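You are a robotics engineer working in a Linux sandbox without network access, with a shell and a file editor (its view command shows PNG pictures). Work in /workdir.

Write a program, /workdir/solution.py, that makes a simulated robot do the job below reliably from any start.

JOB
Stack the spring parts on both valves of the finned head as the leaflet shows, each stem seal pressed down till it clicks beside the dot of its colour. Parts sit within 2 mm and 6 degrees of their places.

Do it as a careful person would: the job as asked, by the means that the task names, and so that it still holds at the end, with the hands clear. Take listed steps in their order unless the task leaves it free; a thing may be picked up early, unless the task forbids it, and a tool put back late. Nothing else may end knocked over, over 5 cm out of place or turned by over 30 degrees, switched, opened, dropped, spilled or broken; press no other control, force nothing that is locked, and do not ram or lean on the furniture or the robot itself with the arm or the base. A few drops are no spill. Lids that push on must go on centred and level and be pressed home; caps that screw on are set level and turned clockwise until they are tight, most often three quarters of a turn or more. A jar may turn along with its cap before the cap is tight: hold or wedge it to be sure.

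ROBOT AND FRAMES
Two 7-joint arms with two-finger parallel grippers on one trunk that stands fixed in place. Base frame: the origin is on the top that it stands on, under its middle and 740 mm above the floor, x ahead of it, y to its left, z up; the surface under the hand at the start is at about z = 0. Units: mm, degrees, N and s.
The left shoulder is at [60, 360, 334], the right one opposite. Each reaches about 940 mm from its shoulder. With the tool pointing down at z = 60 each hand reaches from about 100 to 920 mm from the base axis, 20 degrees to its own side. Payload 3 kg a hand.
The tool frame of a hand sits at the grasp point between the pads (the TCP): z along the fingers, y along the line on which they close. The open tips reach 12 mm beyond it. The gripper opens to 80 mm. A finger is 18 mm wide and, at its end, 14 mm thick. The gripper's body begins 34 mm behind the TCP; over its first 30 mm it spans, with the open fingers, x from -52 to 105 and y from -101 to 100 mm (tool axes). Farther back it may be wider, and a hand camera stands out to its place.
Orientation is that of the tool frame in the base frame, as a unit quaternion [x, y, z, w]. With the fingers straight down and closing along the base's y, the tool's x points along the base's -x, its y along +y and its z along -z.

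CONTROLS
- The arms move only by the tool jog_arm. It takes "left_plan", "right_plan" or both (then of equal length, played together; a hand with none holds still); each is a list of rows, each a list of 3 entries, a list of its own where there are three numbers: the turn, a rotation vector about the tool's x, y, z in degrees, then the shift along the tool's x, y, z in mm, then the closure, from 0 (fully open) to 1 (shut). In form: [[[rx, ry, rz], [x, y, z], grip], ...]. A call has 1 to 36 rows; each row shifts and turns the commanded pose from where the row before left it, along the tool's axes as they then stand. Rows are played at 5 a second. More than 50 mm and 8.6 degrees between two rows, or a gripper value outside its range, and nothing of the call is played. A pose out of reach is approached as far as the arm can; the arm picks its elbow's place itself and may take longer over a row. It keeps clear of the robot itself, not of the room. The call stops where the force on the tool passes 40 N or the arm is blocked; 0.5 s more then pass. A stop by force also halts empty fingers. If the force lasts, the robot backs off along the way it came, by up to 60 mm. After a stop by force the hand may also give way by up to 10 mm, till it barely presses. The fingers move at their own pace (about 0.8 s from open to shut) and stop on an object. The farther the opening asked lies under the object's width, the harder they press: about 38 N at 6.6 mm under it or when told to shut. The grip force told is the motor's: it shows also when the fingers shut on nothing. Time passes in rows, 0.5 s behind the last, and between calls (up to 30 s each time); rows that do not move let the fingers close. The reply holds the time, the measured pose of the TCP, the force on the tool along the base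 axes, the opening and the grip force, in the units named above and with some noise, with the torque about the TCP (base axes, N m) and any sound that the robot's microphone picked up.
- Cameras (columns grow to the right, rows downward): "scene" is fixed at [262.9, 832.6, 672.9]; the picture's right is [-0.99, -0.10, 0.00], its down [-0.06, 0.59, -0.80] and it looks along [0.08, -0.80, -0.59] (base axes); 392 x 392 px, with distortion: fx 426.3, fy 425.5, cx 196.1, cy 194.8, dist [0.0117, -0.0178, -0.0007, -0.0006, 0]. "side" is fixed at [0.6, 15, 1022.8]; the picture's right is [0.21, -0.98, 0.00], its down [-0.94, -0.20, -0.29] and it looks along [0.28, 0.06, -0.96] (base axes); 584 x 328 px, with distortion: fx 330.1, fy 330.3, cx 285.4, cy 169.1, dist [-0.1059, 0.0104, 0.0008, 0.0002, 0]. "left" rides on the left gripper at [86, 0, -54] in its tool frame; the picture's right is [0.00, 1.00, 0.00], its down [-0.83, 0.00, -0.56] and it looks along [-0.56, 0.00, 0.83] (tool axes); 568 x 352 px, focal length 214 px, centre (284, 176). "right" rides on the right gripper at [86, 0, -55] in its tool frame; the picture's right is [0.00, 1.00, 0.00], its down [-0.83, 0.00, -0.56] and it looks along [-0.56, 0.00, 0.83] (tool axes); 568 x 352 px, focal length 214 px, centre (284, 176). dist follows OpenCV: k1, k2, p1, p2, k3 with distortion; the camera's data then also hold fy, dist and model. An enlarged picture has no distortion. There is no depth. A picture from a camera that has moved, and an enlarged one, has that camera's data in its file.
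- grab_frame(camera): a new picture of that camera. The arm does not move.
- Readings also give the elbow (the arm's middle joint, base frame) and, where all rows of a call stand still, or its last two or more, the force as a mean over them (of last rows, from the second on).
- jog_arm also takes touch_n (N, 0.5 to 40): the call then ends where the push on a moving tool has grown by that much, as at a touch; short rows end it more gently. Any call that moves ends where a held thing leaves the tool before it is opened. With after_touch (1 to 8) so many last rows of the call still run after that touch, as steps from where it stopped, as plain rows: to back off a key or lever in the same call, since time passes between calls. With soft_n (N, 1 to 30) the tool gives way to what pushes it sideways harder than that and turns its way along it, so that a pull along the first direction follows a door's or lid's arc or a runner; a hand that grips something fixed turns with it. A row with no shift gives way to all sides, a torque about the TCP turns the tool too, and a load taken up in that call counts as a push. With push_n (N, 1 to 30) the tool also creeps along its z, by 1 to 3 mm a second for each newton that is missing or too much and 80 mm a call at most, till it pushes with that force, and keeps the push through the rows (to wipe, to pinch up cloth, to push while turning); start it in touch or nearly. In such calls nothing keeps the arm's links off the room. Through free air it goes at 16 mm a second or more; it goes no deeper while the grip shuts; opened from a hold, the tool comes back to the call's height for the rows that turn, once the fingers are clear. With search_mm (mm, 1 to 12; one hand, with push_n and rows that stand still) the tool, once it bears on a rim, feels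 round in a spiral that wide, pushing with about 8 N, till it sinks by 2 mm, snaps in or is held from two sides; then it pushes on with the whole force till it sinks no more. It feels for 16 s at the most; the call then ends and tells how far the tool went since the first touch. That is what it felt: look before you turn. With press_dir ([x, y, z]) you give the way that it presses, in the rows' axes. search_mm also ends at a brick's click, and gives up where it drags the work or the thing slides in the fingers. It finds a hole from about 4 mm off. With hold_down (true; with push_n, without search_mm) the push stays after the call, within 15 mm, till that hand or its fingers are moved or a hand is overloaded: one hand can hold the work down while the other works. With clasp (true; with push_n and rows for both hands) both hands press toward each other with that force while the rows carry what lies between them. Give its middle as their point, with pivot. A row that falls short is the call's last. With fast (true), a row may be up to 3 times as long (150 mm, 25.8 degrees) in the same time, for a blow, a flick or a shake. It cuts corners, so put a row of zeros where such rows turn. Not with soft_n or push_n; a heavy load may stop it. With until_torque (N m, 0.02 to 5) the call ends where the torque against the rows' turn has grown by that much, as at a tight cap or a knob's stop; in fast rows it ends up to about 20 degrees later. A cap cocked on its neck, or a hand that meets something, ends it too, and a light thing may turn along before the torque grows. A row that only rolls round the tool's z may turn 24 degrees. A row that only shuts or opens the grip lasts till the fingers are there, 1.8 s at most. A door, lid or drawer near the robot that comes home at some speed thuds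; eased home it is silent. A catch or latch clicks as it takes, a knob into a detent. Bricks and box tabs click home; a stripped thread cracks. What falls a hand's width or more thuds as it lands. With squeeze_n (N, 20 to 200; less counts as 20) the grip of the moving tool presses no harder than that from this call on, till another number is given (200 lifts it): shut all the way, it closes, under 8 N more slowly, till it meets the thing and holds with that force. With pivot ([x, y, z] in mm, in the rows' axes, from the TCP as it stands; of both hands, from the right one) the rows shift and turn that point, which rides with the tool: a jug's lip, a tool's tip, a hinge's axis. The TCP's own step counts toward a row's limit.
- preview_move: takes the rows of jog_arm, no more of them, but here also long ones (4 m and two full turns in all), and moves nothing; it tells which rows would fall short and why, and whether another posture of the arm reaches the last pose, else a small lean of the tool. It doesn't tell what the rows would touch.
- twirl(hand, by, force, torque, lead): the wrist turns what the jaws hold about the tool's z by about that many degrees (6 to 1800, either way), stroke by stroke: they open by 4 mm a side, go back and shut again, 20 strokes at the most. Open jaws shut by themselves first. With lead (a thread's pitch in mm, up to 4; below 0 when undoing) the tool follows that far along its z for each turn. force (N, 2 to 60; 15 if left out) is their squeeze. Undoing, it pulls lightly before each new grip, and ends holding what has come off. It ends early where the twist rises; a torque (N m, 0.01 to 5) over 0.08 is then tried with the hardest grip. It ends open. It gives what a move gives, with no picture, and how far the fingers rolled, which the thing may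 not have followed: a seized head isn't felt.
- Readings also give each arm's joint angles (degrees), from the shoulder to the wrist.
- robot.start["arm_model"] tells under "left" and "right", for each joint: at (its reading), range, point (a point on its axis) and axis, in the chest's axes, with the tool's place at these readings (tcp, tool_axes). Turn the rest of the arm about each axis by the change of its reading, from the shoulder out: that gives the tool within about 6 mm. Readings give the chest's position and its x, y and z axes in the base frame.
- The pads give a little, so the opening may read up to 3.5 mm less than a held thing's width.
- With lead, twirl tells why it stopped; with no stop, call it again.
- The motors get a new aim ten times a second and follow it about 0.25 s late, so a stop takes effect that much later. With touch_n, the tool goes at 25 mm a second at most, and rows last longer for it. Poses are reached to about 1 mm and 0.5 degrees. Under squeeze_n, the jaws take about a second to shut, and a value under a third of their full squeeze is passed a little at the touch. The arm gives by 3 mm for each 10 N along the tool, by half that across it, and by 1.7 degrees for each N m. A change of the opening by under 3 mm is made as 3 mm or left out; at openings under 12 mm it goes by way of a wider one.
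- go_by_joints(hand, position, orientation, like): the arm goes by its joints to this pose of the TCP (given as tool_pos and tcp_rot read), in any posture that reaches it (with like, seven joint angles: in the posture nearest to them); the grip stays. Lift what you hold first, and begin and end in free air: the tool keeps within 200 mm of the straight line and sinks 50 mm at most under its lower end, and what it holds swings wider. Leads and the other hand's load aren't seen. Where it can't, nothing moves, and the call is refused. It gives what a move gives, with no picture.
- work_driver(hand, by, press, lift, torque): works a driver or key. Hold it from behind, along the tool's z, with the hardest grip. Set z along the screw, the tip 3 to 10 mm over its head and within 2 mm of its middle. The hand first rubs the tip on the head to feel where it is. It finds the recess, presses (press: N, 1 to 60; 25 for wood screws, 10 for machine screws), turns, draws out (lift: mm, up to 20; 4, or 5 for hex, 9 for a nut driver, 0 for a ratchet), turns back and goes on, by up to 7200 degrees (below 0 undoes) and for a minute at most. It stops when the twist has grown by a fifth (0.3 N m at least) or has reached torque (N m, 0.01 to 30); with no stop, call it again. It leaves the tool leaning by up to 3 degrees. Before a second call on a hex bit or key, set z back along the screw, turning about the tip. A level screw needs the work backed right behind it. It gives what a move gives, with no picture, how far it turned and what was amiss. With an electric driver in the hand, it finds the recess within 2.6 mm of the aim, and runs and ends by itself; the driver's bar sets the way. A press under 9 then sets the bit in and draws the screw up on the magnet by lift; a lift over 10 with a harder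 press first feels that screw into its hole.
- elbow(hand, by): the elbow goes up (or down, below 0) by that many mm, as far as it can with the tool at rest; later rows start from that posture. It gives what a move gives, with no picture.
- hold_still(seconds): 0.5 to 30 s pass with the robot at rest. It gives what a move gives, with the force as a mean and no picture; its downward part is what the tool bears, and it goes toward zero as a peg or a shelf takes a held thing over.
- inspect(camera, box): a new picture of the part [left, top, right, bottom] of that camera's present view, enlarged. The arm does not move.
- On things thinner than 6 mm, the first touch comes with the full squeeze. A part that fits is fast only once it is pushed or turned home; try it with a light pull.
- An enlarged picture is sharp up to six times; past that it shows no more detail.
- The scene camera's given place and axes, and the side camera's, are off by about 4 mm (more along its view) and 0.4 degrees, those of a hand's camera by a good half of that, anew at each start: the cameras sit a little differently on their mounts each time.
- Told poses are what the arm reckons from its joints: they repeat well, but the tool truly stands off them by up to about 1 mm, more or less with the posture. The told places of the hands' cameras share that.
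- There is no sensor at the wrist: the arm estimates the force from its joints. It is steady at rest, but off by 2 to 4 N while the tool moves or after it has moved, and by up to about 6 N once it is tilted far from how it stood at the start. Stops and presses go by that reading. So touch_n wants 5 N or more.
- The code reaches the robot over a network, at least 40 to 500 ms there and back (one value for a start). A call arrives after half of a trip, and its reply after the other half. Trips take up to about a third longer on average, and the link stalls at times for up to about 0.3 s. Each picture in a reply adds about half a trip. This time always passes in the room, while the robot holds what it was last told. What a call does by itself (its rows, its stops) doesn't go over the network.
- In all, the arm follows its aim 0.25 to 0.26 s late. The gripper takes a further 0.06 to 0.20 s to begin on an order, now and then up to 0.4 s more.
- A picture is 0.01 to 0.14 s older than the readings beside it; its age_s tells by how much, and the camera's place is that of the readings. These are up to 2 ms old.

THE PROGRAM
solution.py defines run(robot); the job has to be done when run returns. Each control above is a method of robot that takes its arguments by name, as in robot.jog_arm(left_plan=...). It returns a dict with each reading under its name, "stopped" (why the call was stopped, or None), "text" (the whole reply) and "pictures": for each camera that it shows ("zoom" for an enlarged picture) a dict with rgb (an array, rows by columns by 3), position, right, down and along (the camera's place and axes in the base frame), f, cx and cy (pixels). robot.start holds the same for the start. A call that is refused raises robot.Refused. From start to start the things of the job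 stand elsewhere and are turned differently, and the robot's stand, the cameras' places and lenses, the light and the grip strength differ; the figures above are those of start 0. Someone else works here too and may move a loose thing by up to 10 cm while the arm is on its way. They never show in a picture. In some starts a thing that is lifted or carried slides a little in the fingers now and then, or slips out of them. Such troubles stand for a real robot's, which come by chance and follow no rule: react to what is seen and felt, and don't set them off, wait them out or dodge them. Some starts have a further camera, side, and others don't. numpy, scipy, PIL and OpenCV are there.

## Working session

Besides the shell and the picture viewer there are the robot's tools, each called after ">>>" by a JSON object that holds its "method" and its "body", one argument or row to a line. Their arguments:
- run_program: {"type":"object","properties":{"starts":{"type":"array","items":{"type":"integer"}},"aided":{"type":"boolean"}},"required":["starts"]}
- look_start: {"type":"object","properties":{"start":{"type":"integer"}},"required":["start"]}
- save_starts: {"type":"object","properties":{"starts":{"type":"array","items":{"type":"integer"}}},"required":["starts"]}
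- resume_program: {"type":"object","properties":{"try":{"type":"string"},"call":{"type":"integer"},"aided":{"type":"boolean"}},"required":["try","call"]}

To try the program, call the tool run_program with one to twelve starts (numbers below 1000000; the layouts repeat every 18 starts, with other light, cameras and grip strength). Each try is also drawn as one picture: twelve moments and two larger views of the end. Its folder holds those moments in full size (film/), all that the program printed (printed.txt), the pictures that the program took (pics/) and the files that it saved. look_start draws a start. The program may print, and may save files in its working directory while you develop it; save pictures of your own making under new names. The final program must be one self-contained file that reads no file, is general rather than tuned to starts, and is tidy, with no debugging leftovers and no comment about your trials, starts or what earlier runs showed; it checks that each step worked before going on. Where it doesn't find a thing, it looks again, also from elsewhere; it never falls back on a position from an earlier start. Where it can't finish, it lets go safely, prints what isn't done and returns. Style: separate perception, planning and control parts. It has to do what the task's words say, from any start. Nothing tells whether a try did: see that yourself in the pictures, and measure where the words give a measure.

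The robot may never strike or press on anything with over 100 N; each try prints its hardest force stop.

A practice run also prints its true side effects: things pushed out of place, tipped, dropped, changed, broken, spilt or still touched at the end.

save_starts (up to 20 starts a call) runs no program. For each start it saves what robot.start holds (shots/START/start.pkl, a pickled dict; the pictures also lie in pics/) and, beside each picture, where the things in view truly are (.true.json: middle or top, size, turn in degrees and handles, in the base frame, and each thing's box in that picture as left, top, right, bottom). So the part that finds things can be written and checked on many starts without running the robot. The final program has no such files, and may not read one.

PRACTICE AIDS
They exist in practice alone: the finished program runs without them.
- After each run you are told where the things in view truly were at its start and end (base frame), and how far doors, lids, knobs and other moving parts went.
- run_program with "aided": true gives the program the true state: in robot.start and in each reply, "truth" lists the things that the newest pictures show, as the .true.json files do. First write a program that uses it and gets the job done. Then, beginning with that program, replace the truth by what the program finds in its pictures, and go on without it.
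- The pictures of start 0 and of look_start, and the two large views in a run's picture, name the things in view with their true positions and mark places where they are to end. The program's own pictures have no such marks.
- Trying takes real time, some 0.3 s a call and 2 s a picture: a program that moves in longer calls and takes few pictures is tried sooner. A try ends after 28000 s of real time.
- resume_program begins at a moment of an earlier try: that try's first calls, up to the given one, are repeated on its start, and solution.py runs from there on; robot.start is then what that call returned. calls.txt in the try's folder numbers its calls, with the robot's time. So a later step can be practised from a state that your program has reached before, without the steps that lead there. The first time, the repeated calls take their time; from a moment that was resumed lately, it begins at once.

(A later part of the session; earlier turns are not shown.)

```bash
cd /workdir && cat src/e_arm.py src/f_job.py
```

```text
# ======================================================================================
# Control
# ======================================================================================

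class Mishap(Exception):
    """Something didn't go as planned; a new look may mend it."""


class Arm:
    """One arm with its gripper and its camera."""

    GIVE = 0.3                                  # mm for each N along the tool
    ROWS = 36                                   # the most in one call

    def __init__(self, robot, name):
        self.robot, self.name = robot, name
        self.side = 1 if name == "right" else -1
        self.heard = ""                         # the sounds since this was last cleared
        self.read(robot.start)
        self.aim = self.pose                    # the pose that it was last told
        self.opening = FULL_OPENING             # the opening that it was last told
        self.first_joints = self.joints
        first = View(robot.start["pictures"][name])
        self.mount = self.pose.inv() @ first.told
        self.cast = colour_cast(first, self.pose, self.width)
        self.correction = None                  # of the camera's told pose, once it is calibrated
        self.held = None                        # the part in the fingers, in the tool's frame
        self.mishaps = 0                        # since it took that part

    def read(self, reply):
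        self.pose = Pose(reply[f"{self.name}_tool_pos"], Rotation.from_quat(reply[f"{self.name}_tcp_rot"]).as_matrix())
        self.width, self.squeeze = reply[f"{self.name}_grip_width"], reply[f"{self.name}_gripper_force"]
        self.joints, self.elbow = vec(*reply[f"{self.name}_joint angles"]), reply[f"{self.name}_elbow"]
        self.heard += str(reply.get("heard") or "")

    @property
    def shape(self):
        return hand_shape(self.width, self.held)

    @property
    def is_wound(self):
        """Whether the upper arm has rolled half round, as it may when the elbow swings about the shoulder."""
        return abs(self.joints[2]) > 90

    def plan(self, poses):
        steps = [a.inv() @ b for a, b in zip([self.aim] + poses, poses)]
        closure = 1 - self.opening / FULL_OPENING
        return {f"{self.name}_plan": [[rotvec(step.R).tolist(), step.p.tolist(), closure] for step in steps]}

    def play(self, poses, **options):
        """Play the poses, up to a stop. Gives the last reply."""
        poses = poses or [self.aim]
        for first in range(0, len(poses), self.ROWS):
            chunk = poses[first:first + self.ROWS]
            reply = self.robot.jog_arm(**self.plan(chunk), **options)
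            self.read(reply)
            self.aim = self.pose if reply["stopped"] else chunk[-1]
            if reply["stopped"]:
                break
        self.check_hold()
        return reply

    def check_hold(self):
        """Raise a mishap, with the fingers open, if they have lost their part."""
        if self.held and not self.grips(self.held):
            self.settle()                       # a part that only slides is soon held again
        if self.held and not self.grips(self.held):
            name = self.held.kind.name
            self.let_go()
            raise Mishap(f"the {name} slipped out of the fingers")

    def grips(self, held):
        """Whether the fingers' opening and force are those of holding a part like this."""
        fits = self.width > 3 if is_askew(held) else -4.5 < self.width - 2 * held.kind.shape.radius < 1.5
        return fits and self.squeeze > 1.5

    def move(self, *stops, **options):
        """Go through the stops. Tells whether it got there."""
        for _ in range(3 if len(stops) == 1 else 1):        # it falls short while the elbow is slow to give way
            if self.play(path(self.aim, list(stops), self.side, 25 if self.held else 45), **options)["stopped"]:
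                return False
            if norm(self.pose.p - stops[-1].p) > 3:
                self.settle()
            if norm(self.pose.p - stops[-1].p) < 8:
                return True
        return False

    def go(self, *stops, **options):
        if not self.move(*stops, **options):
            raise Mishap(f"the {self.name} hand was stopped on its way")

    def way_to(self, goal, obstacles, then=(), opening=None):
        """A clear way to the goal that the arm can follow, and go on from through further stops."""
        shape = hand_shape(opening, self.held) if opening else self.shape
        for way in ways(self.aim, goal, self.side, shape, obstacles):
            poses = path(self.aim, way + list(then), self.side, 70, 25) or [self.aim]
            stride = (len(poses) - 1) // self.ROWS + 1
            verdict = self.robot.preview_move(**self.plan(poses[(len(poses) - 1) % stride::stride]))["text"]
            if "every row is in reach" in verdict:
                return way
            if "no clear posture" in verdict:
                break
        return None

    def follow(self, way):
        """Follow a way; where it goes down among the things, by feel."""
        high = [stop.p[2] > DECK_Z + STEM_TOP + 10 for stop in way]
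        last = max(np.flatnonzero(high), default=-1)
        if last >= 0:
            self.cruise(*way[:last + 1])
        if way[last + 1:]:
            self.go(*way[last + 1:], touch_n=9)

    def travel(self, goal, obstacles, then=(), opening=None):
        """Go to the goal and come to rest there, if there is a way. Tells whether there was."""
        way = self.way_to(goal, obstacles, then, opening)
        if way:
            self.opening = opening or self.opening
            self.follow(way)
            self.settle()
        return bool(way)

    def shift_elbow(self, by):
        self.robot.elbow(hand=self.name, by=by)
        self.settle()

    def tuck_elbow(self):
        """Raise the elbow if it leans outward."""
        if np.prod(np.sin(np.radians(self.joints[1:3]))) > 0.2:
            self.shift_elbow(300)

    def cruise(self, *stops):
        """Go through stops in free air. Toward its own side it goes in stages, lest the elbow swing into the room."""
        if wrist_of(stops[-1])[1] * self.side > -120:
            self.go(*stops)
            return
        for stage in path(self.aim, list(stops), self.side, 130, 35):
            self.tuck_elbow()
            self.go(stage)
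        self.tuck_elbow()

    def unwind(self, obstacles):
        """Roll the upper arm back: reach across with the elbow held outward, raise the elbow there, and return."""
        start = self.aim
        if self.elbow[2] > 590:
            self.shift_elbow(570 - self.elbow[2])
        if self.travel(across_pose(self.side), obstacles):
            for _ in range(2):
                self.shift_elbow(300)
            self.travel(start, obstacles)

    def escape(self, goal):
        """Get out of a posture from which no rows lead on: rise, and go by the joints to a pose high in free air."""
        self.move(at_height(self.aim, goal.p[2]))
        self.robot.go_by_joints(hand=self.name, position=goal.p.tolist(), like=self.first_joints.tolist(),
                                orientation=Rotation.from_matrix(goal.R).as_quat().tolist())
        self.settle()
        self.check_hold()
        if norm(self.pose.p - goal.p) > 20:
            raise Mishap(f"the {self.name} arm is stuck")

    def park(self):
        """Take the hand out of the other one's way, unless it is there."""
        goal = parking_pose(self.side)
        if norm(self.pose.p - goal.p) > 20:
            self.cruise(goal)

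    def settle(self):
        """Let the arm come to rest. Further moves count from where it truly is."""
        self.read(self.robot.hold_still(seconds=0.6))
        self.aim = self.pose

    def push(self, force, seconds, **options):
        """Push straight down with that force."""
        reply = self.play([self.aim] * int(5 * seconds), push_n=force, press_dir=(-self.aim.R[2]).tolist(), **options)
        self.aim = self.pose.shifted(-Z * self.GIVE * max(reply[f"{self.name}_contact_force"][2], 0))
        return reply

    def set_jaws(self, opening):
        self.opening = min(opening, FULL_OPENING)
        self.play([self.aim] * 2)

    def tighten(self, kind):
        """Shut the fingers all the way, unless that would squash the part: it is soft, and has no peg in it."""
        if self.opening and not (kind.soft and self.width < 2 * kind.shape.radius - 1.1):
            self.set_jaws(0)
            self.settle()

    def grip(self, part, square=True):
        """Shut the fingers on the part. They centre it, and square it if it is nearly so."""
        kind, pose, before = part.kind, self.pose.inv() @ part.pose, self.opening
        axis = unit(pose.axis * (1, 0, 1)) if square else pose.axis
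        held = Part(kind, Pose(pose.p * (1, 0, 1), swing(pose.axis, axis) @ pose.R))
        width = 2 * kind.shape.radius if square else kind.shape.height
        self.set_jaws(width - 2.5 if kind.soft else 0)
        self.settle()
        self.tighten(kind)
        if not self.grips(held):
            self.set_jaws(before)
            raise Mishap(f"the fingers missed the {kind.name}")
        self.held, self.mishaps = held, 0

    def feel_way(self, *stops):
        """Go gently through the stops, and creep over the last bit; a touch just short of the end will do.

        The force is only an estimate, so a touch on the way has to be felt twice.
        """
        goal = stops[-1]
        if all(self.move(stop, touch_n=8) or self.move(stop, touch_n=8)
               for stop in (*stops[:-1], goal.shifted(-3 * goal.axis))):
            self.settle()
            self.play(path(self.aim, [goal], self.side, 0.6), touch_n=8)
        short = (goal.p - self.pose.p) @ goal.axis
        if norm(self.pose.p - goal.p) > 2.5:
            raise Mishap(f"the {self.name} hand met something")
        if short > 0.6:                         # fingers that rest on something can't shut
            self.move(self.aim.shifted(-(0.4 + (self.aim.p - self.pose.p) @ goal.axis) * goal.axis))

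    def let_go(self):
        held, self.held = self.held, None
        self.set_jaws(max(self.width, 2 * half_width(held)) + 8)

    def view(self, picture, screens):
        hand = [(Boxes(finger_boxes(self.width)), self.pose)]
        return View(picture, self.correction or Pose(), self.cast, hand + screens)

    def look(self):
        return self.view(self.robot.grab_frame(camera=self.name)["pictures"][self.name], [])

    def zoom(self, point, radius, screens):
        """An enlarged view of what lies within the radius of the point, or None if it is out of sight."""
        whole = self.robot.start["pictures"][self.name]
        size = vec(*np.shape(whole["rgb"])[1::-1])
        q = (self.pose @ self.mount).inv() @ point
        middle = vec(whole["cx"], whole["cy"]) + whole["f"] * q[:2] / max(q[2], 1.0)
        if np.any(middle < 0) or np.any(middle > size):
            return None
        half = size / 2 * np.clip(2 * radius * whole["f"] * norm(q) / q[2] ** 2 / size[1], 1 / 6, 1)
        middle = np.clip(middle, half, size - half)
        reply = self.robot.inspect(camera=self.name, box=[*(middle - half), *(middle + half)])
        return self.view(reply["pictures"]["zoom"], screens)


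class Lookout:
    """Aims the cameras and keeps the scene up to date."""

    def __init__(self, scene):
        self.scene = scene
        self.overviews = {}                     # by arm and pose: a view with no part astray, and the parts in it

    def sight_head(self, arm, guess, reach):
        """A view of the head's deck, and the head's pose if it is within reach of the guess."""
        screens = [(part.kind.shape, guess @ part.pose) for part in self.scene.stacked]
        if arm.held:
            screens.append((arm.held.kind.shape, arm.pose @ arm.held.pose))
        view = arm.zoom(guess.p, 58 + reach / 2, screens)
        if arm.correction:
            return view, view and fit_head(view, at_height(guess, DECK_Z), reach, 0.3)
        return view, view and fit_head(view, guess, reach, 3.0)

    def track_head(self, arm, reach=8):
        view, head = self.sight_head(arm, self.scene.head, reach)
        if not head:
            raise Mishap("the head isn't where it was")
        self.scene.head = head
        return view, head

    def sight(self, arm, kind, guesses, reach, doubt, screens, least=0.45, either_way_up=False):
        """The pose of a part of this kind near the guesses, or None."""
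        places = np.array([guess.p for guess in guesses])
        view = arm.zoom(places.mean(0), kind.shape.extent + reach + norm(np.ptp(places, axis=0)) / 2, screens)
        if not view:
            return None
        fit = locate(kind.shape, guesses, view, reach, doubt)
        if either_way_up:
            fit = right_side_up(kind.shape, fit.pose, [view])
        return recognised(kind, fit, [view], least, kind.least_tint)

    def sight_again(self, arm, part):
        """The pose of a loose part, if it is still about where it was."""
        guesses = spun(part.kind.shape, part.pose)
        pose = self.sight(arm, part.kind, guesses, 8, ON_ITS_LEVEL, self.scene.screens(but=part), 0.35)
        return pose and Pose(pose.p, part.pose.R)

    def sight_offered(self, arm, giver):
        """The pose of the part that the other hand holds out, or None."""
        part = giver.held.carried(giver.pose)
        return self.sight(arm, part.kind, spun(part.kind.shape, part.pose), 6, leeway(1.5, 3),
                          [(Boxes(finger_boxes(giver.width)), giver.pose)], 0.3)

    def sight_on_valve(self, arm, kind, colour):
        """The pose of a part of this kind on the valve, in its place or somewhat higher, or None."""
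        guesses = [pose for rise in (0, 6, 12)
                   for pose in spun(kind.shape, Pose(self.scene.on_valve(colour, kind.place + rise)))]
        return self.sight(arm, kind, guesses, 4, leeway((0.2, 0.2, 4), 3), self.scene.screens(), either_way_up=True)

    def track_held(self, arm):
        """Note where the held part is now. Tells whether it sits otherwise than was thought."""
        kind, before = arm.held.kind, arm.pose @ arm.held.pose
        guesses = [guess for tilt in (0, -8, 8, -16, 16)
                   for guess in spun(kind.shape, before.turned(arm.pose.R[:, 1] * tilt))]
        view = arm.zoom(before.p, kind.shape.extent + 6, self.scene.screens())
        fit = locate(kind.shape, guesses, view, 8, leeway((0.6, 0.5, 4), (1, 5, 1), arm.pose.R))
        fit = right_side_up(kind.shape, fit.pose, [view])
        moved = norm(fit.pose.p - before.p) > 1.5 or angle_between(fit.pose.axis, before.axis) > 2.5
        if fit.score < max(0.4, agreement(kind.shape, before, view) + 0.05 * moved):
            return False
        arm.held = Part(kind, arm.pose.inv() @ Pose(fit.pose.p, fit.pose.R if moved else before.R))
        return moved

    def aim(self, arm, pose):
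        """Take the hand to a pose to look from. Tells whether there was room and a way."""
< truncated lines 314-344 >
..., kind.stock_z)))

    def find_trays(self, arm):
        """Look for each tray where it was, then under its parts."""
        scene = self.scene
        for tray in TRAYS:
            for guess in filter(None, [scene.trays.get(tray)] + tray_guesses(tray, scene.loose)[:2]):
                view = arm.zoom(guess.p, 115, scene.screens())
                fit = view and locate(tray, [guess], view, 5, leeway((5, 5, 0.01), 0.01))
                if fit and fit.score > 0.5:
                    scene.trays[tray] = fit.pose
                    break

    def examine(self, arm, kind, spot):
        """Look for a part of this kind near the spot, however it lies, from near and from two sides."""
        scene, views, lines = self.scene, [], []
        for pose, line in close_up_poses(scene, spot, arm.side, arm.mount.p):
            if len(views) < 2 and all(angle_between(line, other) > 35 for other in lines) and self.aim(arm, pose):
                views.append(arm.zoom(spot, kind.shape.extent + 22, scene.screens()))
                views[-1].heed_only(kind)
                lines.append(line)
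        for _ in range(3 if len(views) == 2 else 0):
            fit = pin_down(kind.shape, spot, views, lambda point: scene.room_for(kind, point))
            twin = scene.twin(Part(kind, fit.pose))
            if not twin:
                if recognised(kind, fit, views, 0.4, kind.sure_tint):
                    scene.loose.append(Part(kind, settled(kind.shape, fit.pose)))
                return
            for view in views:
                view.blot_out(view.edge_field, twin.points)

    def survey(self, arm, wanted):
        """Find the leaflet, the head and the wanted parts: a list of kinds, the next one first."""
        scene, leaflet, head, examined = self.scene, None, None, []

        def missing(kind):
            return len(scene.of_kind(kind)) < wanted.count(kind)

        for number, pose in enumerate(survey_poses()):
            if not self.aim(arm, pose):
                continue
            view = arm.look()
            leaflet = leaflet or find_leaflet(view)
            scene.leaflet = leaflet or scene.leaflet
            head = head or scene.leaflet and self.find_head(arm, view)
            if not head:
                continue
            scene.head = head
            if not wanted:
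                return
            for kind in sorted(set(wanted) - set(scene.handled), key=lambda kind: -kind.shape.extent):
                self.find_stock(arm, view, kind, wanted.count(kind))
            self.find_trays(arm)
            kind = wanted[0]
            if kind in scene.handled and not arm.held:
                for spot in self.stray_spots(arm, view, kind, self.overviews.get((arm, number))):
                    if missing(kind) and all(norm(spot - other) > 12 for other in examined):
                        examined.append(spot)
                        self.examine(arm, kind, spot)
            if arm.held or not missing(kind):
                self.overviews[arm, number] = view, scene.parts()
                return
        if not head or not scene.of_kind(wanted[0]):
            raise Mishap(f"the {wanted[0].name if head else 'head'} can't be found")

    def calibrate(self, arm):
        """Learn where the camera truly sits, by looking at the head from several sides."""
        sightings = []
        for group in calibration_poses(self.scene, arm.side):
            if any(self.aim(arm, pose) for pose in group):
                sightings.append(self.track_head(arm, 12))
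        if len(sightings) < 4:
            raise Mishap("the head can't be seen from enough sides")
        correction, misfit = calibrate(sightings)
        if misfit > 0.45:
            raise Mishap("the head moved while it was looked at")
        arm.correction = correction


class Job:
    """The leaflet's steps, one part at a time, each with the arm that reaches across to it."""

    MOVES, MISHAPS = 60, 11                     # the most that one step may take

    def __init__(self, robot):
        self.robot = robot
        self.arms = [Arm(robot, name) for name in ("left", "right")]
        self.arm = self.arms[0]                 # the working one; the other is parked
        self.scene = Scene()
        self.lookout = Lookout(self.scene)
        self.todo = list(STEPS)
        self.surveyed = self.clicked = False

    @property
    def other(self):
        return next(arm for arm in self.arms if arm is not self.arm)

    def do(self):
        for arm in self.arms:
            arm.move(at_height(arm.aim, 420))
        while self.todo:
            self.do_step(*self.todo[0])
            self.todo.pop(0)

    def do_step(self, kind, colour):
        """Make one move after another till a part of this kind is seen in its place on that valve."""
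        self.scene.tried, self.clicked, mishaps = [], False, 0
        for _ in range(self.MOVES):
            try:
                self.advance(kind, colour)
            except (Mishap, self.robot.Refused) as mishap:
                print(f"Looking again: {mishap}")
                self.surveyed, mishaps = False, mishaps + 1
                self.arm.mishaps += 1
            if self.tick_off(kind, colour):
                return
            if mishaps > self.MISHAPS:
                break
        raise Mishap(f"the {kind.name} can't be brought home")

    def advance(self, kind, colour):
        """Make the one move that comes next, as things stand."""
        held = self.arm.held
        self.other.park()
        if not all(arm.correction for arm in self.arms):
            self.calibrate()
        elif not (self.surveyed and (held or self.scene.of_kind(kind))):
            self.survey()
        elif not held:
            self.fetch(kind, colour)
        elif self.arm.mishaps > 1:              # the part may have shifted in the fingers unseen
            self.set_down()
        elif is_stackable(held):
            self.stack(colour)
        elif not (is_passable(held) and self.hand_over()):
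            self.set_down()

    def tick_off(self, kind, colour):
        """Tells whether a part of this kind is home on that valve, and notes it as stacked."""
        scene = self.scene
        for part in scene.of_kind(kind):
            if scene.is_home(part, colour) and (self.clicked or kind not in SEALS.values()):
                scene.loose.remove(part)
                scene.stacked.append(part.carried(scene.head.inv()))
                return True
        return False

    def withdraw(self):
        """Take the working hand up and away from the things, and its arm into a plain posture."""
        arm, obstacles, goal = self.arm, self.scene.obstacles(), survey_poses()[0]
        if arm.aim.p[2] < DECK_Z + 100:
            arm.move(arm.aim.shifted(Z * 55))
        if not arm.travel(goal, obstacles):
            arm.escape(goal)
        if arm.is_wound:
            arm.unwind(obstacles)

    def change_arms(self):
        self.withdraw()
        self.arm.park()
        self.arm = self.other

    def calibrate(self):
        if self.arm.correction:
            self.change_arms()
        self.withdraw()
        self.lookout.survey(self.arm, [])
        self.lookout.calibrate(self.arm)

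    def survey(self):
        """Look the table over. If that fails, it is the other hand's turn: it sees things from another side."""
        self.withdraw()
        wanted = [kind for kind, _ in self.todo]
        try:
            self.lookout.survey(self.arm, wanted[1:] if self.arm.held else wanted)
        except Mishap:
            if not self.arm.held:
                self.change_arms()
            raise
        self.surveyed = True

    def approach(self, kind, colour):
        """Bring a hand over a part of this kind. Gives the part and the grasp."""
        scene, valve = self.scene, self.scene.on_valve(colour, 0)
        for part in scene.of_kind(kind):
            costs = {arm: arm_cost(arm.side, part.pose.p, valve) - 100 * (arm is self.arm) for arm in self.arms}
            for arm in sorted(costs, key=costs.get):
                if arm is not self.arm and grasps(scene, part, arm.side):
                    self.change_arms()
                    self.survey()
                for grasp in grasps(scene, part, arm.side) if arm is self.arm else []:
                    scene.tried.append(grasp.tool)
                    if arm.travel(grasp.lead_in[0], scene.obstacles(), grasp.lead_in[1:], grasp.opening):
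                        return part, grasp
                    scene.tried.pop()
        scene.loose.clear()
        raise Mishap(f"no hand can get at the {kind.name}")

    def fetch(self, kind, colour):
        """Take up a part of this kind for that valve, after a last look at it from near."""
        part, grasp = self.approach(kind, colour)
        arm, scene = self.arm, self.scene
        pose = self.lookout.sight_again(arm, part)
        scene.handled[kind] = part.pose.p
        if not pose:
            scene.loose.clear()
            raise Mishap(f"the {kind.name} isn't where it was")
        scene.loose.remove(part)
        stops = [stop.shifted(pose.p - part.pose.p) for stop in grasp.lead_in[1:]]
        arm.feel_way(*stops)
        arm.grip(grasp.held.carried(stops[-1]), not is_askew(grasp.held))
        arm.move(arm.aim.shifted(Z * 55))
        if arm.pose.p[2] < stops[-1].p[2] + 30:
            raise Mishap(f"the {kind.name} can't be lifted")

    def set_down(self):
        """Lower the held part by feel onto the table, where it can be taken in a better way."""
        arm, scene = self.arm, self.scene
        for tool in resting_places(scene, arm.held, arm.side):
            if arm.travel(tool.shifted(Z * 50), scene.obstacles(), [tool]):
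                arm.move(tool.shifted(-Z), touch_n=7)
                scene.handled[arm.held.kind] = arm.pose @ arm.held.pose.p
                arm.let_go()
                self.surveyed = False
                return
        raise Mishap(f"there is no room to set the {arm.held.kind.name} down")

    def meet(self, giver, taker):
        """Hold the part out before the other hand. Tells whether both got there."""
        obstacles, opening = self.scene.obstacles(), 2 * giver.held.kind.shape.radius + 12
        self.withdraw()
        for give, take in meetings(giver.held, giver.side):
            near = take.shifted(-50 * take.axis)
            if giver.travel(give, obstacles) and taker.travel(near, obstacles, [take], opening):
                return True
        return False

    def hand_over(self):
        """Let the other hand take the held part the right way up. Tells whether it could."""
        giver, taker, kind = self.arm, self.other, self.arm.held.kind
        try:
            pose = self.meet(giver, taker) and self.lookout.sight_offered(taker, giver)
            if pose:
                take = Pose(pose.p - kind.take * taker.aim.axis, taker.aim.R)
                taker.feel_way(take.shifted(-25 * take.axis), take)
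                taker.grip(Part(kind, pose))
                giver.let_go()
                self.arm = taker
            return bool(pose)
        finally:
            idle = self.other
            idle.move(idle.aim.shifted(-70 * idle.aim.axis))
            idle.park()
            self.withdraw()

    def carry(self, colour):
        """Bring the held part over the valve. Gives the tool's yaw there."""
        arm, scene, kind = self.arm, self.scene, self.arm.held.kind
        for yaw in place_yaws(scene, arm.held, colour, arm.side):
            over, home = (holding_at(arm.held, scene.on_valve(colour, height), yaw)
                          for height in (hover_height(kind), release_height(arm.held)))
            if arm.travel(over, scene.obstacles(), [home]):
                return yaw
        raise Mishap(f"there is no way to the valve for the {kind.name}")

    def lower(self, holding):
        """Take the held part down the valve by feel. holding(height) is the tool's pose on the way."""
        arm, kind = self.arm, self.arm.held.kind
        arm.go(holding(hover_height(kind)), holding(kind.entry + 4), touch_n=7)
        arm.settle()
        arm.go(holding(kind.entry + 3))
        if arm.opening:
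            arm.move(holding(kind.entry - 4), touch_n=7)
        goal = holding(release_height(arm.held))
        for _ in range(2):
            arm.tighten(kind)
            if arm.move(goal, touch_n=14) or arm.pose.p[2] < goal.p[2] + kind.drop:
                return
        if kind not in SEALS.values():
            arm.push(8, 1, search_mm=2)
            if arm.pose.p[2] > goal.p[2] + kind.drop:
                raise Mishap(f"the {kind.name} doesn't go on")

    def click(self, colour):
        """Press the held seal till it clicks. That takes a firm grip, and one high on the seal."""
        arm, kind = self.arm, self.arm.held.kind
        for force, regrip in ((25, False), (28, False), (30, True), (30, True)):
            if "snap" in arm.heard:
                break
            if regrip:
                seal = Part(kind, Pose(self.scene.on_valve(colour, kind.place + 3)))
                arm.let_go()
                arm.go(at_height(arm.aim, seal.pose.p[2] + kind.hold), touch_n=8)
                arm.grip(seal)
            arm.tighten(kind)
            arm.push(force, 2.4)
        self.clicked = "snap" in arm.heard
        if not self.clicked:
            raise Mishap(f"the {kind.name} didn't click")

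    def stack(self, colour):
        """Put the held part on the valve, and see that it is in its place."""
        arm, scene, kind = self.arm, self.scene, self.arm.held.kind
        yaw = self.carry(colour)
        self.lookout.track_head(arm)
        if self.lookout.track_held(arm):
            return
        scene.handled[kind] = scene.on_valve(colour, kind.place)
        arm.heard = ""
        self.lower(lambda height: holding_at(arm.held, scene.on_valve(colour, height), yaw))
        if kind in SEALS.values():
            self.click(colour)
        arm.let_go()
        arm.go(at_height(arm.aim, DECK_Z + 100))
        arm.settle()
        self.lookout.track_head(arm)
        pose = self.lookout.sight_on_valve(arm, kind, colour)
        if not pose or not scene.is_home(Part(kind, pose), colour):
            raise Mishap(f"the {kind.name} isn't seen in its place")
        scene.loose.append(Part(kind, pose))

    def finish(self):
        """Leave nothing in the fingers, and take the hand away."""
        for move in (self.withdraw, self.set_down, self.withdraw) if self.arm.held else (self.withdraw,):
            with suppress(Mishap, self.robot.Refused):
                move()


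def run(robot):
    """Do the job, or tell what is left of it."""
    job = Job(robot)
    try:
        job.do()
    except (Mishap, robot.Refused) as trouble:
        print(f"Giving up: {trouble}. Not done:",
              ", ".join(f"{kind.name} by the {colour} dot" for kind, colour in job.todo))
    finally:
        job.finish()
```

```bash
cd /workdir && sed -n 52,84p runs/057_start207/trace.txt | cut -c1-260; sed -n 70,82p runs/057_start200/trace.txt | cut -c1-260; cat src/z_dev.py | head -70
```

```text
    #195 right {'touch_n': 14} [199.5, -90.3, 75.0] F [0.7, -0.2, 2.5] w 29.8 31.3  
   #199 head OK s 0.90 [171.27 -97.56  57.93] -165.68 px 2.7
   #200 fit spring seat OK s 0.90 t 0.21 [199.17 -90.47  60.48] lean 0.3 px 6.5
STEP red stem seal red #200 t [175.3]
 grasp #204 right [276.83 110.53  19.  ] yaw -30 tilt 0 open 12 inhand [0. 0. 8.] slant 0 bite 6.5
   #205 fit red stem seal OK s 0.76 t 0.76 [277.62 110.78  11.18] lean 0.2 px 9.0
    shut #213 14.2 30.9
 carry yaw -30 w 14.2 inhand [-0.06 -0.    8.52]
   #218 head OK s 0.91 [170.89 -97.5   58.01] -165.76 px 2.7
    #219 held s 0.71 [0.2  0.32 8.05] tilt [ 0.23 -0.5 ] kept [0.2  0.32 8.05]
    #223 right {'touch_n': 14} [142.7, -104.6, 80.8] F [1.2, 0.3, 3.2] w 14.2 31.1  the force on the tool changed by as much as was asked; the c
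    #224 right {'push_n': 25} [142.4, -105.0, 79.4] F [-6.9, -4.5, 26.2] w 14.2 30.7 snap 
   #228 head OK s 0.91 [170.68 -97.93  58.  ] -165.64 px 2.8
   #229 fit red stem seal OK s 0.66 t 0.92 [ 142.55 -105.11   71.16] lean 0.5 px 7.5
STEP green stem seal green #229 t [213.2]
 grasp #233 right [220.86 110.68  19.  ] yaw -30 tilt 0 open 12 inhand [0. 0. 8.] slant 0 bite 6.5
   #234 fit green stem seal OK s 0.75 t 0.75 [221.7  110.71  11.18] lean 0.1 px 9.0
    shut #242 14.2 30.4
 carry yaw -30 w 14.2 inhand [-0.35  0.    7.82]
   #247 head OK s 0.90 [171.19 -97.64  57.99] -165.67 px 2.7
    #248 held s 0.74 [0.07 0.37 7.57] tilt [ 0.2  -0.99] kept [0.07 0.37 7.57]
    #252 right {'touch_n': 14} [198.9, -90.9, 112.5] F [-1.3, 1.6, 1.0] w 14.2 30.9  the force on the tool changed by as much as was asked; the c
    #253 right {'touch_n': 14} [199.0, -90.9, 112.2] F [-1.5, 1.8, 1.6] w 14.2 30.9  the force on the tool changed by as much as was asked; the c
    #254 right {'push_n': 25} [199.1, -90.9, 78.1] F [-0.1, -2.2, 4.9] w 14.2 31.4 snap the force on the tool passed its limit at 75 N (the readings
    #255 right {} [199.3, -90.5, 78.4] F [0.7, 0.0, 0.8] w 17.2 0.0  the force on the tool passed its limit at 40 N (the readings
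   #258 head OK s 0.90 [171.23 -97.98  57.98] -165.74 px 2.7
   #259 fit green stem seal OK s 0.65 t 1.21 [199.29 -90.82  71.13] lean 0.5 px 7.5
STEP inner spring red #259 t [250.3]
 survey left #269
   #274 head OK s 0.92 [170.76 -97.82  57.99] -165.78 px 2.3
   #275 tray s 0.66 [249.72 110.79   0.  ] 89.9 d [1.   0.25 0.  ]
   #276 tray s 0.76 [ 245.31 -348.48    0.  ] -101.1 d [1.05 2.74 0.  ]
    previews 5 failed 4
   #191 head OK s 0.89 [313.7   -0.47  58.  ] -151.51 px 2.7
    #192 held s 0.69 [ 0.26 -0.71 10.59] tilt [-0.31 -1.11] kept [ 0.26 -0.71 10.59]
 carry yaw -30 w 14.4 inhand [ 0.26 -0.71 10.59]
   #196 head OK s 0.90 [313.72  -0.27  57.93] -151.49 px 2.7
    #197 held s 0.71 [ 0.55 -0.47 10.39] tilt [-0.28 -0.72] kept [ 0.55 -0.47 10.39]
    #204 right {'touch_n': 14} [338.7, 14.0, 110.1] F [-2.6, -0.6, -1.5] w 13.9 33.0  the force on the tool changed by as much as was asked; the c
    #205 right {'touch_n': 14} [338.9, 14.1, 109.2] F [-0.6, -1.5, -1.1] w 13.9 32.9  the force on the tool changed by as much as was asked; the c
    #206 right {'push_n': 25} [339.9, 13.6, 80.8] F [-8.6, -7.0, 23.7] w 14.0 33.1  
    #207 right {'push_n': 28} [339.8, 13.3, 78.4] F [-3.3, 0.1, 1.3] w 14.0 33.1 snap the force on the tool passed its limit at 40 N (the readings
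   #211 head OK s 0.89 [313.82  -0.31  57.97] -151.56 px 2.7
   #212 fit green stem seal OK s 0.67 t 1.09 [339.27  13.55  71.17] lean 0.6 px 7.6
STEP inner spring red #212 t [311.4]
 survey left #223


# ---------------- development wrapper (not part of the final program) ----------------
import pickle as _pk, traceback as _tb, time as _tm
np.set_printoptions(suppress=True,precision=2,linewidth=200)
_T=[]
def _p(*a): _T.append(' '.join(str(x) for x in a))
class _Log:
    def __init__(s,robot):
        s.robot=robot; s.start=robot.start; s.Refused=robot.Refused; s.items=[]; s.tag=''; s.npic=0; s.prev=0; s.bad=0
    def __getattr__(s,n):
        f=getattr(s.robot,n)
        def g(**k):
            r=f(**k)
            d={a:b for a,b in r.items() if a!='pictures'}
            d['pics']={c:{a:b for a,b in p.items() if a!='rgb'} for c,p in r['pictures'].items()}
            s.items.append((n,k,d,s.tag))
            if n=='preview_move': s.prev+=1; s.bad+='every row is in reach' not in r['text']
            elif s.prev: 
                if s.bad: _p('    previews',s.prev,'failed',s.bad)
                s.prev=s.bad=0
            if n=='jog_arm':
                h='left' if 'left_plan' in k else 'right'
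                o={a:b for a,b in k.items() if not a.endswith('plan') and a!='press_dir'}
                if r['stopped'] or 'push_n' in o or r.get('heard') or o.get('touch_n')==14:
                    _p('    #%d'%len(s.items),h,o,r[h+'_tool_pos'],'F',r[h+'_contact_force'],'w',r[h+'_grip_width'],r[h+'_gripper_force'],r.get('heard') or '',(r['stopped'] or '').split('): ')[-1][:60])
            return r
        return g
_LOG=[None]
def _n(): return '#%d'%len(_LOG[0].items)
def _wrap(cls,name,before=None,after=None):
    f=getattr(cls,name)
    def g(*a,**k):
        if before: before(*a,**k)
        r=f(*a,**k)
        if after: after(r,*a,**k)
        return r
    setattr(cls,name,g)
_recognised=recognised
_FITS=[]
def recognised(kind,f,views,*least):
    r=_recognised(kind,f,views,*least); view=views[-1]
    _FITS.append((len(_LOG[0].items),kind.name,f.pose.p,f.pose.R,view.camera.p,view.camera.R))
    _p('  ',_n(),'fit' if len(views)==1 else 'PIN',kind.name,'OK' if r else 'no','s %.2f t %.2f'%(f.score,max(tint_of(kind,f.pose,v) for v in views)),f.pose.p,'lean %.1f'%f.pose.lean,'px %.1f'%view.scale(f.pose.p))
    return r
_locate=locate; _last=[None]
def locate(*a,**k):
    f=_last[0]=_locate(*a,**k)
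    if isinstance(a[0],Tray): _p('  ',_n(),'tray s %.2f'%f.score,f.pose.p,'%.1f'%bearing(f.pose.R[:,0]),'d',f.pose.p-a[1][0].p)
    return f
_fit_head=fit_head
def fit_head(view,guess,*a,**k):
    r=_fit_head(view,guess,*a,**k); f=_last[0]
    _FITS.append((len(_LOG[0].items),'head',f.pose.p,f.pose.R,view.camera.p,view.camera.R))
    _p('  ',_n(),'head','OK' if r else 'no','s %.2f'%f.score,f.pose.p,'%.2f'%bearing(f.pose.R[:,0]),'px %.1f'%view.scale(f.pose.p))
    return r
_calibrate=calibrate
def calibrate(s):
    c,m=_calibrate(s); _p('   calibration',c.p,rotvec(c.R),'%.2f'%m); return c,m
def _init(s,*a): Exception.__init__(s,*a); _p('!! MISHAP',_n(),*a)
Mishap.__init__=_init
_wrap(Job,'do_step',lambda s,k,c:_p('STEP',k.name,c,_n(),'t',[i[2]['time'] for i in _LOG[0].items if 'time' in i[2]][-1:]))
_wrap(Lookout,'survey',lambda s,a,w:_p(' survey',a.name,_n()))
_wrap(Lookout,'examine',lambda s,a,k,sp:_p(' examine',k.name,sp,_n()))
def _h(h): return 'inhand %s slant %.0f bite %.1f'%(h.pose.p,slant(h),bite(h))+' ASKEW'*bool(is_askew(h))
_wrap(Job,'approach',None,lambda r,s,k,c:_p(' grasp',_n(),s.arm.name,r[1].tool.p,'yaw %.0f'%yaw_of(r[1].tool,s.arm.side),'tilt %.0f'%(180-r[1].tool.lean),'open %.0f'%(r[1].opening-2*k.shape.radius),_h(r[1].held)))
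_wrap(Job,'hand_over',lambda s:_p(' HANDOVER',_n(),_h(s.arm.held)),lambda r,s:_p(' handed',_n(),_h(s.arm.held)))
_wrap(Job,'set_down',lambda s:_p(' SETDOWN',_n(),_h(s.arm.held)),lambda r,s:_p(' set',_n(),s.arm.pose.p,'tilt %.0f'%(180-s.arm.pose.lean)))
_wrap(Arm,'grip',None,lambda r,s,*k:_p('    shut',_n(),s.width,s.squeeze))
_wrap(Job,'carry',None,lambda r,s,*k:_p(' carry yaw',r,'w',s.arm.width,'inhand',s.arm.held.pose.p))
```

```bash
cd /workdir && cat src/a_geometry.py src/b_models.py
```

```text
"""Stack the spring parts on both valves of the finned head.

The leaflet's order is: seats, stem seals (each pressed till it clicks, beside the dot of its
colour), inner springs, outer springs, retainers.

The file has five parts: geometry, the models of the things, perception (pictures to poses),
planning (poses to clear ways) and control (the arms, and the job itself).
Units are mm, degrees, N and s. Poses are in the base frame unless a name says otherwise.
"""
from contextlib import suppress
from dataclasses import dataclass
from functools import cached_property
from itertools import combinations, product

import cv2
import numpy as np
from scipy.optimize import least_squares
from scipy.spatial.transform import Rotation


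# ======================================================================================
# Geometry
# ======================================================================================

X, Y, Z = np.eye(3)


def vec(*values):
    return np.array(values, float)


def unit(v):
    return v / np.maximum(np.linalg.norm(v, axis=-1, keepdims=True), 1e-9)


def norm(v):
    return float(np.linalg.norm(v))


def turn(by):
    """The rotation matrix of a rotation vector in degrees."""
    return Rotation.from_rotvec(np.radians(by)).as_matrix()


def rotvec(matrix):
    return np.degrees(Rotation.from_matrix(matrix).as_rotvec())


def swing(a, b):
    """The smallest rotation that takes the unit vector a to b."""
    axis = np.cross(a, b)
    return turn(unit(axis) * np.degrees(np.arctan2(norm(axis), a @ b)))


def angle_between(a, b):
    return float(np.degrees(np.arccos(np.clip(a @ b, -1, 1))))


def bearing(v):
    return float(np.degrees(np.arctan2(v[1], v[0])))


def wrapped(angle):
    return (angle + 180.0) % 360.0 - 180.0


def grid(xs, ys, zs):
    return np.array(list(product(xs, ys, zs)), float)


def spread(low, high, step):
    return np.linspace(low, high, int(np.ceil((high - low) / step)) + 1)


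class Pose:
    """A rigid frame. pose @ other chains two frames; pose @ points carries points out of it."""

    def __init__(self, p=(0, 0, 0), R=None):
        self.p = np.array(p, float)
        self.R = np.eye(3) if R is None else np.array(R, float)

    def __matmul__(self, other):
        if isinstance(other, Pose):
            return Pose(self.R @ other.p + self.p, self.R @ other.R)
        return np.asarray(other, float) @ self.R.T + self.p

    def inv(self):
        return Pose(-self.R.T @ self.p, self.R.T)

    def shifted(self, by):
        return Pose(self.p + by, self.R)

    def turned(self, by):
        """Turned about its own origin by a rotation vector in the outer frame."""
        return Pose(self.p, turn(by) @ self.R)

    @property
    def axis(self):
        return self.R[:, 2]

    @property
    def lean(self):
        """The angle between its z and the vertical."""
        return angle_between(self.axis, Z)

    def flipped(self):
        return Pose(self.p, self.R * (1, -1, -1))


# ======================================================================================
# Models. Each shape tells which points are inside it and which edges it shows to an eye,
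# both in its own frame.
# ======================================================================================

def circle(radius, centre, count):
    """Points on a level circle, and the tangents there."""
    a = np.arange(count) * 2 * np.pi / count
    c, s, zero = np.cos(a), np.sin(a), np.zeros(count)
    return centre + radius * np.stack([c, s, zero], 1), np.stack([-s, c, zero], 1)


def joined(curves):
    return tuple(np.concatenate(parts) for parts in zip(*curves))


class Shape:
    """It lies within a cylinder of its radius and height about its frame's origin."""

    @property
    def extent(self):
        return float(np.hypot(self.radius, self.height / 2))

    @cached_property
    def hull(self):
        return np.concatenate([circle(self.radius, z * Z, 16)[0] for z in spread(-self.height / 2, self.height / 2, 8)])

    @property
    def is_flat(self):
        return self.height < self.radius


class Turned(Shape):
    """A solid of revolution, from its section: corners (radius, z), z from its underside."""

    GRAIN = 0.05
    spins, reversible = (0,), False

    def __init__(self, section):
        section = np.array(section, float)
        self.radius, self.height = section[:, 0].max(), np.ptp(section[:, 1])
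        self.section = section - (0, self.height / 2)
        size = np.ceil(vec(self.height, self.radius) / self.GRAIN).astype(int) + 2
        filled = cv2.fillPoly(np.zeros(size, np.uint8), [np.rint(section / self.GRAIN).astype(np.int32)], 1)
        self.filled = cv2.erode(filled, np.ones((3, 3)), borderValue=0).astype(bool)
        self.wall = np.sort(self.section[self.section[:, 0] == self.radius, 1])

    def inside(self, q):
        row = np.rint((q[..., 2] + self.height / 2) / self.GRAIN).astype(int)
        col = np.rint(np.hypot(q[..., 0], q[..., 1]) / self.GRAIN).astype(int)
        rows, cols = self.filled.shape
        return self.filled[np.clip(row, 0, rows - 1), np.clip(col, 0, cols - 1)]

    def edges(self, eye, up):
        curves = [circle(r, z * Z, int(16 + 3.5 * r)) for r, z in self.section]
        distance = np.hypot(eye[0], eye[1])
        if np.ptp(self.wall) > 5 and distance > 2 * self.radius:
            for side in (-1, 1):
                a = np.arctan2(eye[1], eye[0]) + side * np.arccos(self.radius / distance)
                line = [(self.radius * np.cos(a), self.radius * np.sin(a), z)
                        for z in np.arange(self.wall[0] + 0.5, self.wall[1])]
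                curves.append((np.array(line), np.tile(Z, (len(line), 1))))
        return joined(curves)

    def skin(self, eye):
        """Points amid its faces."""
        middles = (self.section + np.roll(self.section, 1, 0)) / 2
        lengths = np.linalg.norm(self.section - np.roll(self.section, 1, 0), axis=1)
        return np.concatenate([circle(r, z * Z, int(r * length / 2) + 1)[0]
                               for (r, z), length in zip(middles, lengths)])


class Coil(Shape):
    """A right-handed spring. The wire's middle line climbs by rise; its end turns climb less."""

    spins, reversible = tuple(range(0, 360, 20)), True

    def __init__(self, radius, height, middle, wire, turns, rise, end_turns, end_rise, shiny=False):
        self.radius, self.height, self.middle, self.wire = radius, height, middle, wire
        self.turns, self.shiny, self.wall = turns, shiny, vec(-height / 2, height / 2)
        self.knots = (vec(0, end_turns, turns - end_turns, turns),
                      vec(0, end_rise, rise - end_rise, rise) - rise / 2)
        t = np.arange(0.02, turns, 1 / 37)
        self.line = self.at(t)
        self.tangents = unit(self.at(t + 0.01) - self.at(t - 0.01))

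    def at(self, t):
        a = 2 * np.pi * t
        return np.stack([self.middle * np.cos(a), self.middle * np.sin(a), np.interp(t, *self.knots)], -1)

    def inside(self, q):
        phase = np.arctan2(q[..., 1], q[..., 0]) / (2 * np.pi) % 1
        t = np.rint(np.interp(q[..., 2], *self.knots[::-1]) - phase) + phase
        t += 1.0 * (t < 0) - 1.0 * (t > self.turns)
        across = np.hypot(q[..., 0], q[..., 1]) - self.middle
        return np.hypot(across, q[..., 2] - np.interp(t, *self.knots)) < 0.93 * self.wire

    def edges(self, eye, up):
        out = unit(np.cross(self.tangents, eye - self.line))
        out, line, tangents = joined([(side * out, self.line, self.tangents) for side in (-1, 1)])
        keep = (out @ up > -0.2) | (not self.shiny)     # a shiny wire's underside mirrors the ground
        return (line + self.wire * out)[keep], tangents[keep]

    def skin(self, eye):
        return self.line + self.wire * unit(eye - self.line)


class Boxes(Shape):
    """Boxes along the frame's axes, each as its ranges in x, y and z."""

    def __init__(self, ranges):
        ranges = np.sort(np.array(ranges, float), axis=2)
        self.middles, self.halves = ranges.mean(2), np.ptp(ranges, axis=2) / 2
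        signs = np.array([(x, y, z) for x in (-1, 1) for y in (-1, 1) for z in (-1, 1)])
        self.corners = (self.middles[:, None] + signs * self.halves[:, None]).reshape(-1, 3)
        self.radius, self.height = np.linalg.norm(self.corners, axis=1).max(), 0.0

    def inside(self, q):
        return np.all(np.abs(q[..., None, :] - self.middles) < self.halves, -1).any(-1)

    def distance(self, q):
        beyond = np.abs(q[..., None, :] - self.middles) - self.halves
        return (np.linalg.norm(np.maximum(beyond, 0), axis=-1) + np.minimum(beyond.max(-1), 0)).min(-1)


TIP, PAD = 12.6, 9.0                            # the fingers' reach beyond the TCP, and half their width
FULL_OPENING = 80.0
HAND_BODY = [((-32, 32), (-102, 102), (-100, -34)),
             ((-53, 0), (-45, 45), (-100, -42)),
             ((0, 107), (-40, 40), (-110, -45)),
             ((0, 116), (-40, 40), (-110, -58)),
             ((-60, 60), (-60, 60), (-280, -100))]


def finger_boxes(opening, travel=0.0):
    """The room that the fingers take up as each shuts by that travel."""
    half = opening / 2
    return [box for side in (-1, 1) for box in (
        ((-PAD - 0.3, PAD + 0.3), side * vec(half - travel - 0.4, half + 14.5), (-7, TIP)),
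        ((-11, 11), side * vec(half - travel + 7, half + 28), (-37, -7)))]


DECK_Z = 58.0                                   # the head's top face over the table
DECK_HALF = vec(58, 39)
STEM_TOP = 49.0                                 # over the deck
VALVES = {"red": vec(29, 0, 0), "green": vec(-29, 0, 0)}
DOTS = {colour: valve + (0, -26, 0.15) for colour, valve in VALVES.items()}
LEAFLET_WIDTH, LEAFLET_TOP = 420.0, vec(135, 0, 265)    # its top, from the middle of its front foot


class Head(Shape):
    """The finned head: origin amid the deck, x from the green valve to the red one."""

    radius, height = 34.0, 100.0
    holes = [vec(x, y, -0.35) for x in (-48, 48) for y in (-27, 27)]

    def inside(self, q):
        r, z = np.hypot(np.abs(q[..., 0]) - VALVES["red"][0], q[..., 1]), q[..., 2]
        return (z > 0) & (z < STEM_TOP + 1) & (r < np.where(z < 15, 7, 4.5))

    def edges(self, eye, up):
        return joined([circle(5.3, dot, 48) for dot in DOTS.values()]
                      + [circle(2.97, hole, 20) for hole in self.holes])


HEAD = Head()
HEAD_BODY = Boxes([((-x, x), (-y, y), (-DECK_Z, top)) for x, y, top in ((75, 45, -15), (60, 60, -15), (55, 36, -4))])


@dataclass(frozen=True, eq=False)
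class Kind:
    """A kind of part. Heights are those of its middle."""
    name: str
    shape: object
    tint: object        # how well a colour (red over green, green over blue, lightness) suits it
    least_tint: float   # what that has to be where such a part is expected
    sure_tint: float    # and where it isn't
    stock_z: float      # its height in its tray
    hold: float         # how far over its middle the TCP grips it
    bite: float         # the least length of its wall that the pads need
    share: float        # how far up from its middle the fingers may reach when they pass it on
    take: float         # how far over its middle the other hand's TCP then grips it
    entry: float        # its height over the deck when it comes to the first close fit
    release: float      # its height over the deck when the fingers let it go
    drop: float         # how far short of that they may let it go
    place: float        # its height over the deck when it is in place
    slack: float = 1.8  # how much higher than that it may seem to be
    clarity: float = 1  # how well its edges show
    soft: bool = False  # it squashes in a firm grip, unless there is a peg in it


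def seal_kind(colour, tint):
    section = [(6.1, 0), (7.47, 0), (7.47, 8.5), (7, 9.9), (6.2, 11.2), (5.75, 12), (3.55, 12), (3.55, 7), (6.1, 7)]
    return Kind(f"{colour} stem seal", Turned(section), tint, 0.25, 0.35, stock_z=11, hold=8, bite=3.5, share=-1.2,
                take=11.6, entry=48, release=13, drop=8, place=13, soft=True)


SEAT = Kind("spring seat",
            Turned([(6.2, 0), (15.45, 0), (15.45, 2.5), (11.08, 2.5), (11.08, 4), (10.08, 5), (6.2, 5)]),
            lambda u, v, light: np.minimum(v - u, 0.3) + np.minimum(light + 0.1, 0), -0.3, -0.15,
            stock_z=15.5, hold=8, bite=0.7, share=4, take=8, entry=16.5, release=2.5, drop=2.5, place=2.5,
            clarity=1.2)
SEALS = {"red": seal_kind("red", lambda u, v, light: u - np.abs(v)),
         "green": seal_kind("green", lambda u, v, light: -u + np.minimum(v, 0))}
INNER = Kind("inner spring", Coil(11, 35, 9.67, 1.0, 7.0, 32.15, 0.9, 1.47, shiny=True),
             lambda u, v, light: 0.5 - np.abs(u) - np.abs(v), 0.15, 0.25,
             stock_z=22.5, hold=10, bite=8, share=-4, take=13, entry=36.5, release=22.5, drop=4, place=22.5,
             slack=4.5, clarity=0.8)
OUTER = Kind("outer spring", Coil(15, 40, 13.09, 1.73, 5.6, 37.3, 1.08, 3.4),
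             lambda u, v, light: np.minimum(-v, 0.1 - u), 0.2, 0.25,
             stock_z=25, hold=12, bite=8, share=-4, take=13, entry=60, release=22.5, drop=4, place=22.5)
RETAINER = Kind("spring retainer",
                Turned([(3.8, 1), (4.7, 0), (6.7, 0), (8, 1.3), (8, 4), (10, 4), (11.1, 4.8), (11.1, 6),
                        (14.43, 6), (14.43, 8.5), (14.05, 9), (5.13, 9)]),
                lambda u, v, light: -0.5 * light - np.abs(u + 0.1) - np.abs(v + 0.05), -0.33, 0.05,
                stock_z=15.5, hold=10, bite=1.2, share=7, take=10, entry=53.5, release=45.5, drop=2.5, place=41)


class Tray(Shape):
    """A tray: origin under its middle, x along it. Rows of two pegs hold the parts."""

    HALF, RIM, FLOOR = vec(90, 65), 10.0, 5.0
    radius, height = 0.0, 0.0

    def __init__(self, *rows):
        """Each row is its x, its kinds, and the radius and the top of each step of its pegs."""
        self.slots = [(vec(x, y, 0), kinds) for x, kinds, _ in rows for y in (-28, 28)]
        self.steps = [(vec(x, y, top), radius) for x, _, steps in rows for y in (-28, 28) for radius, top in steps]

    def inside(self, q):
        return np.zeros(q.shape[:-1], bool)

    def outline(self, inset, corner):
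        """Points and tangents along the rim's top, that far in from its outside, but for the corners."""
        curves = []
        for (along, across), side in product(((0, 1), (1, 0)), (-1, 1)):
            t, tangent = np.arange(corner - self.HALF[along], self.HALF[along] - corner + 1, 2.5), np.eye(3)[along]
            points = t[:, None] * tangent + side * (self.HALF[across] - inset) * np.eye(3)[across] + self.RIM * Z
            curves.append((points, np.tile(tangent, (len(t), 1))))
        return joined(curves)

    def edges(self, eye, up):
        return joined([self.outline(0, 12), self.outline(3, 12)] + [circle(r, top, 20) for top, r in self.steps])

    def points(self):
        """Points on all that stands out of its floor."""
        return np.concatenate([self.outline(0, 3)[0], self.outline(3, 3)[0]]
                              + [circle(r, top, 16)[0] for top, r in self.steps])


TRAYS = [Tray((-55, [SEAT], [(10, 13), (5.7, 18)]), (0, list(SEALS.values()), [(5.3, 10), (3, 17)]),
              (55, [RETAINER], [(7.5, 11), (3, 18)])),
         Tray((-35, [INNER], [(7.6, 15)]), (35, [OUTER], [(10.3, 15)]))]

STEPS = [(kind or SEALS[colour], colour) for kind in (SEAT, None, INNER, OUTER, RETAINER) for colour in VALVES]
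```

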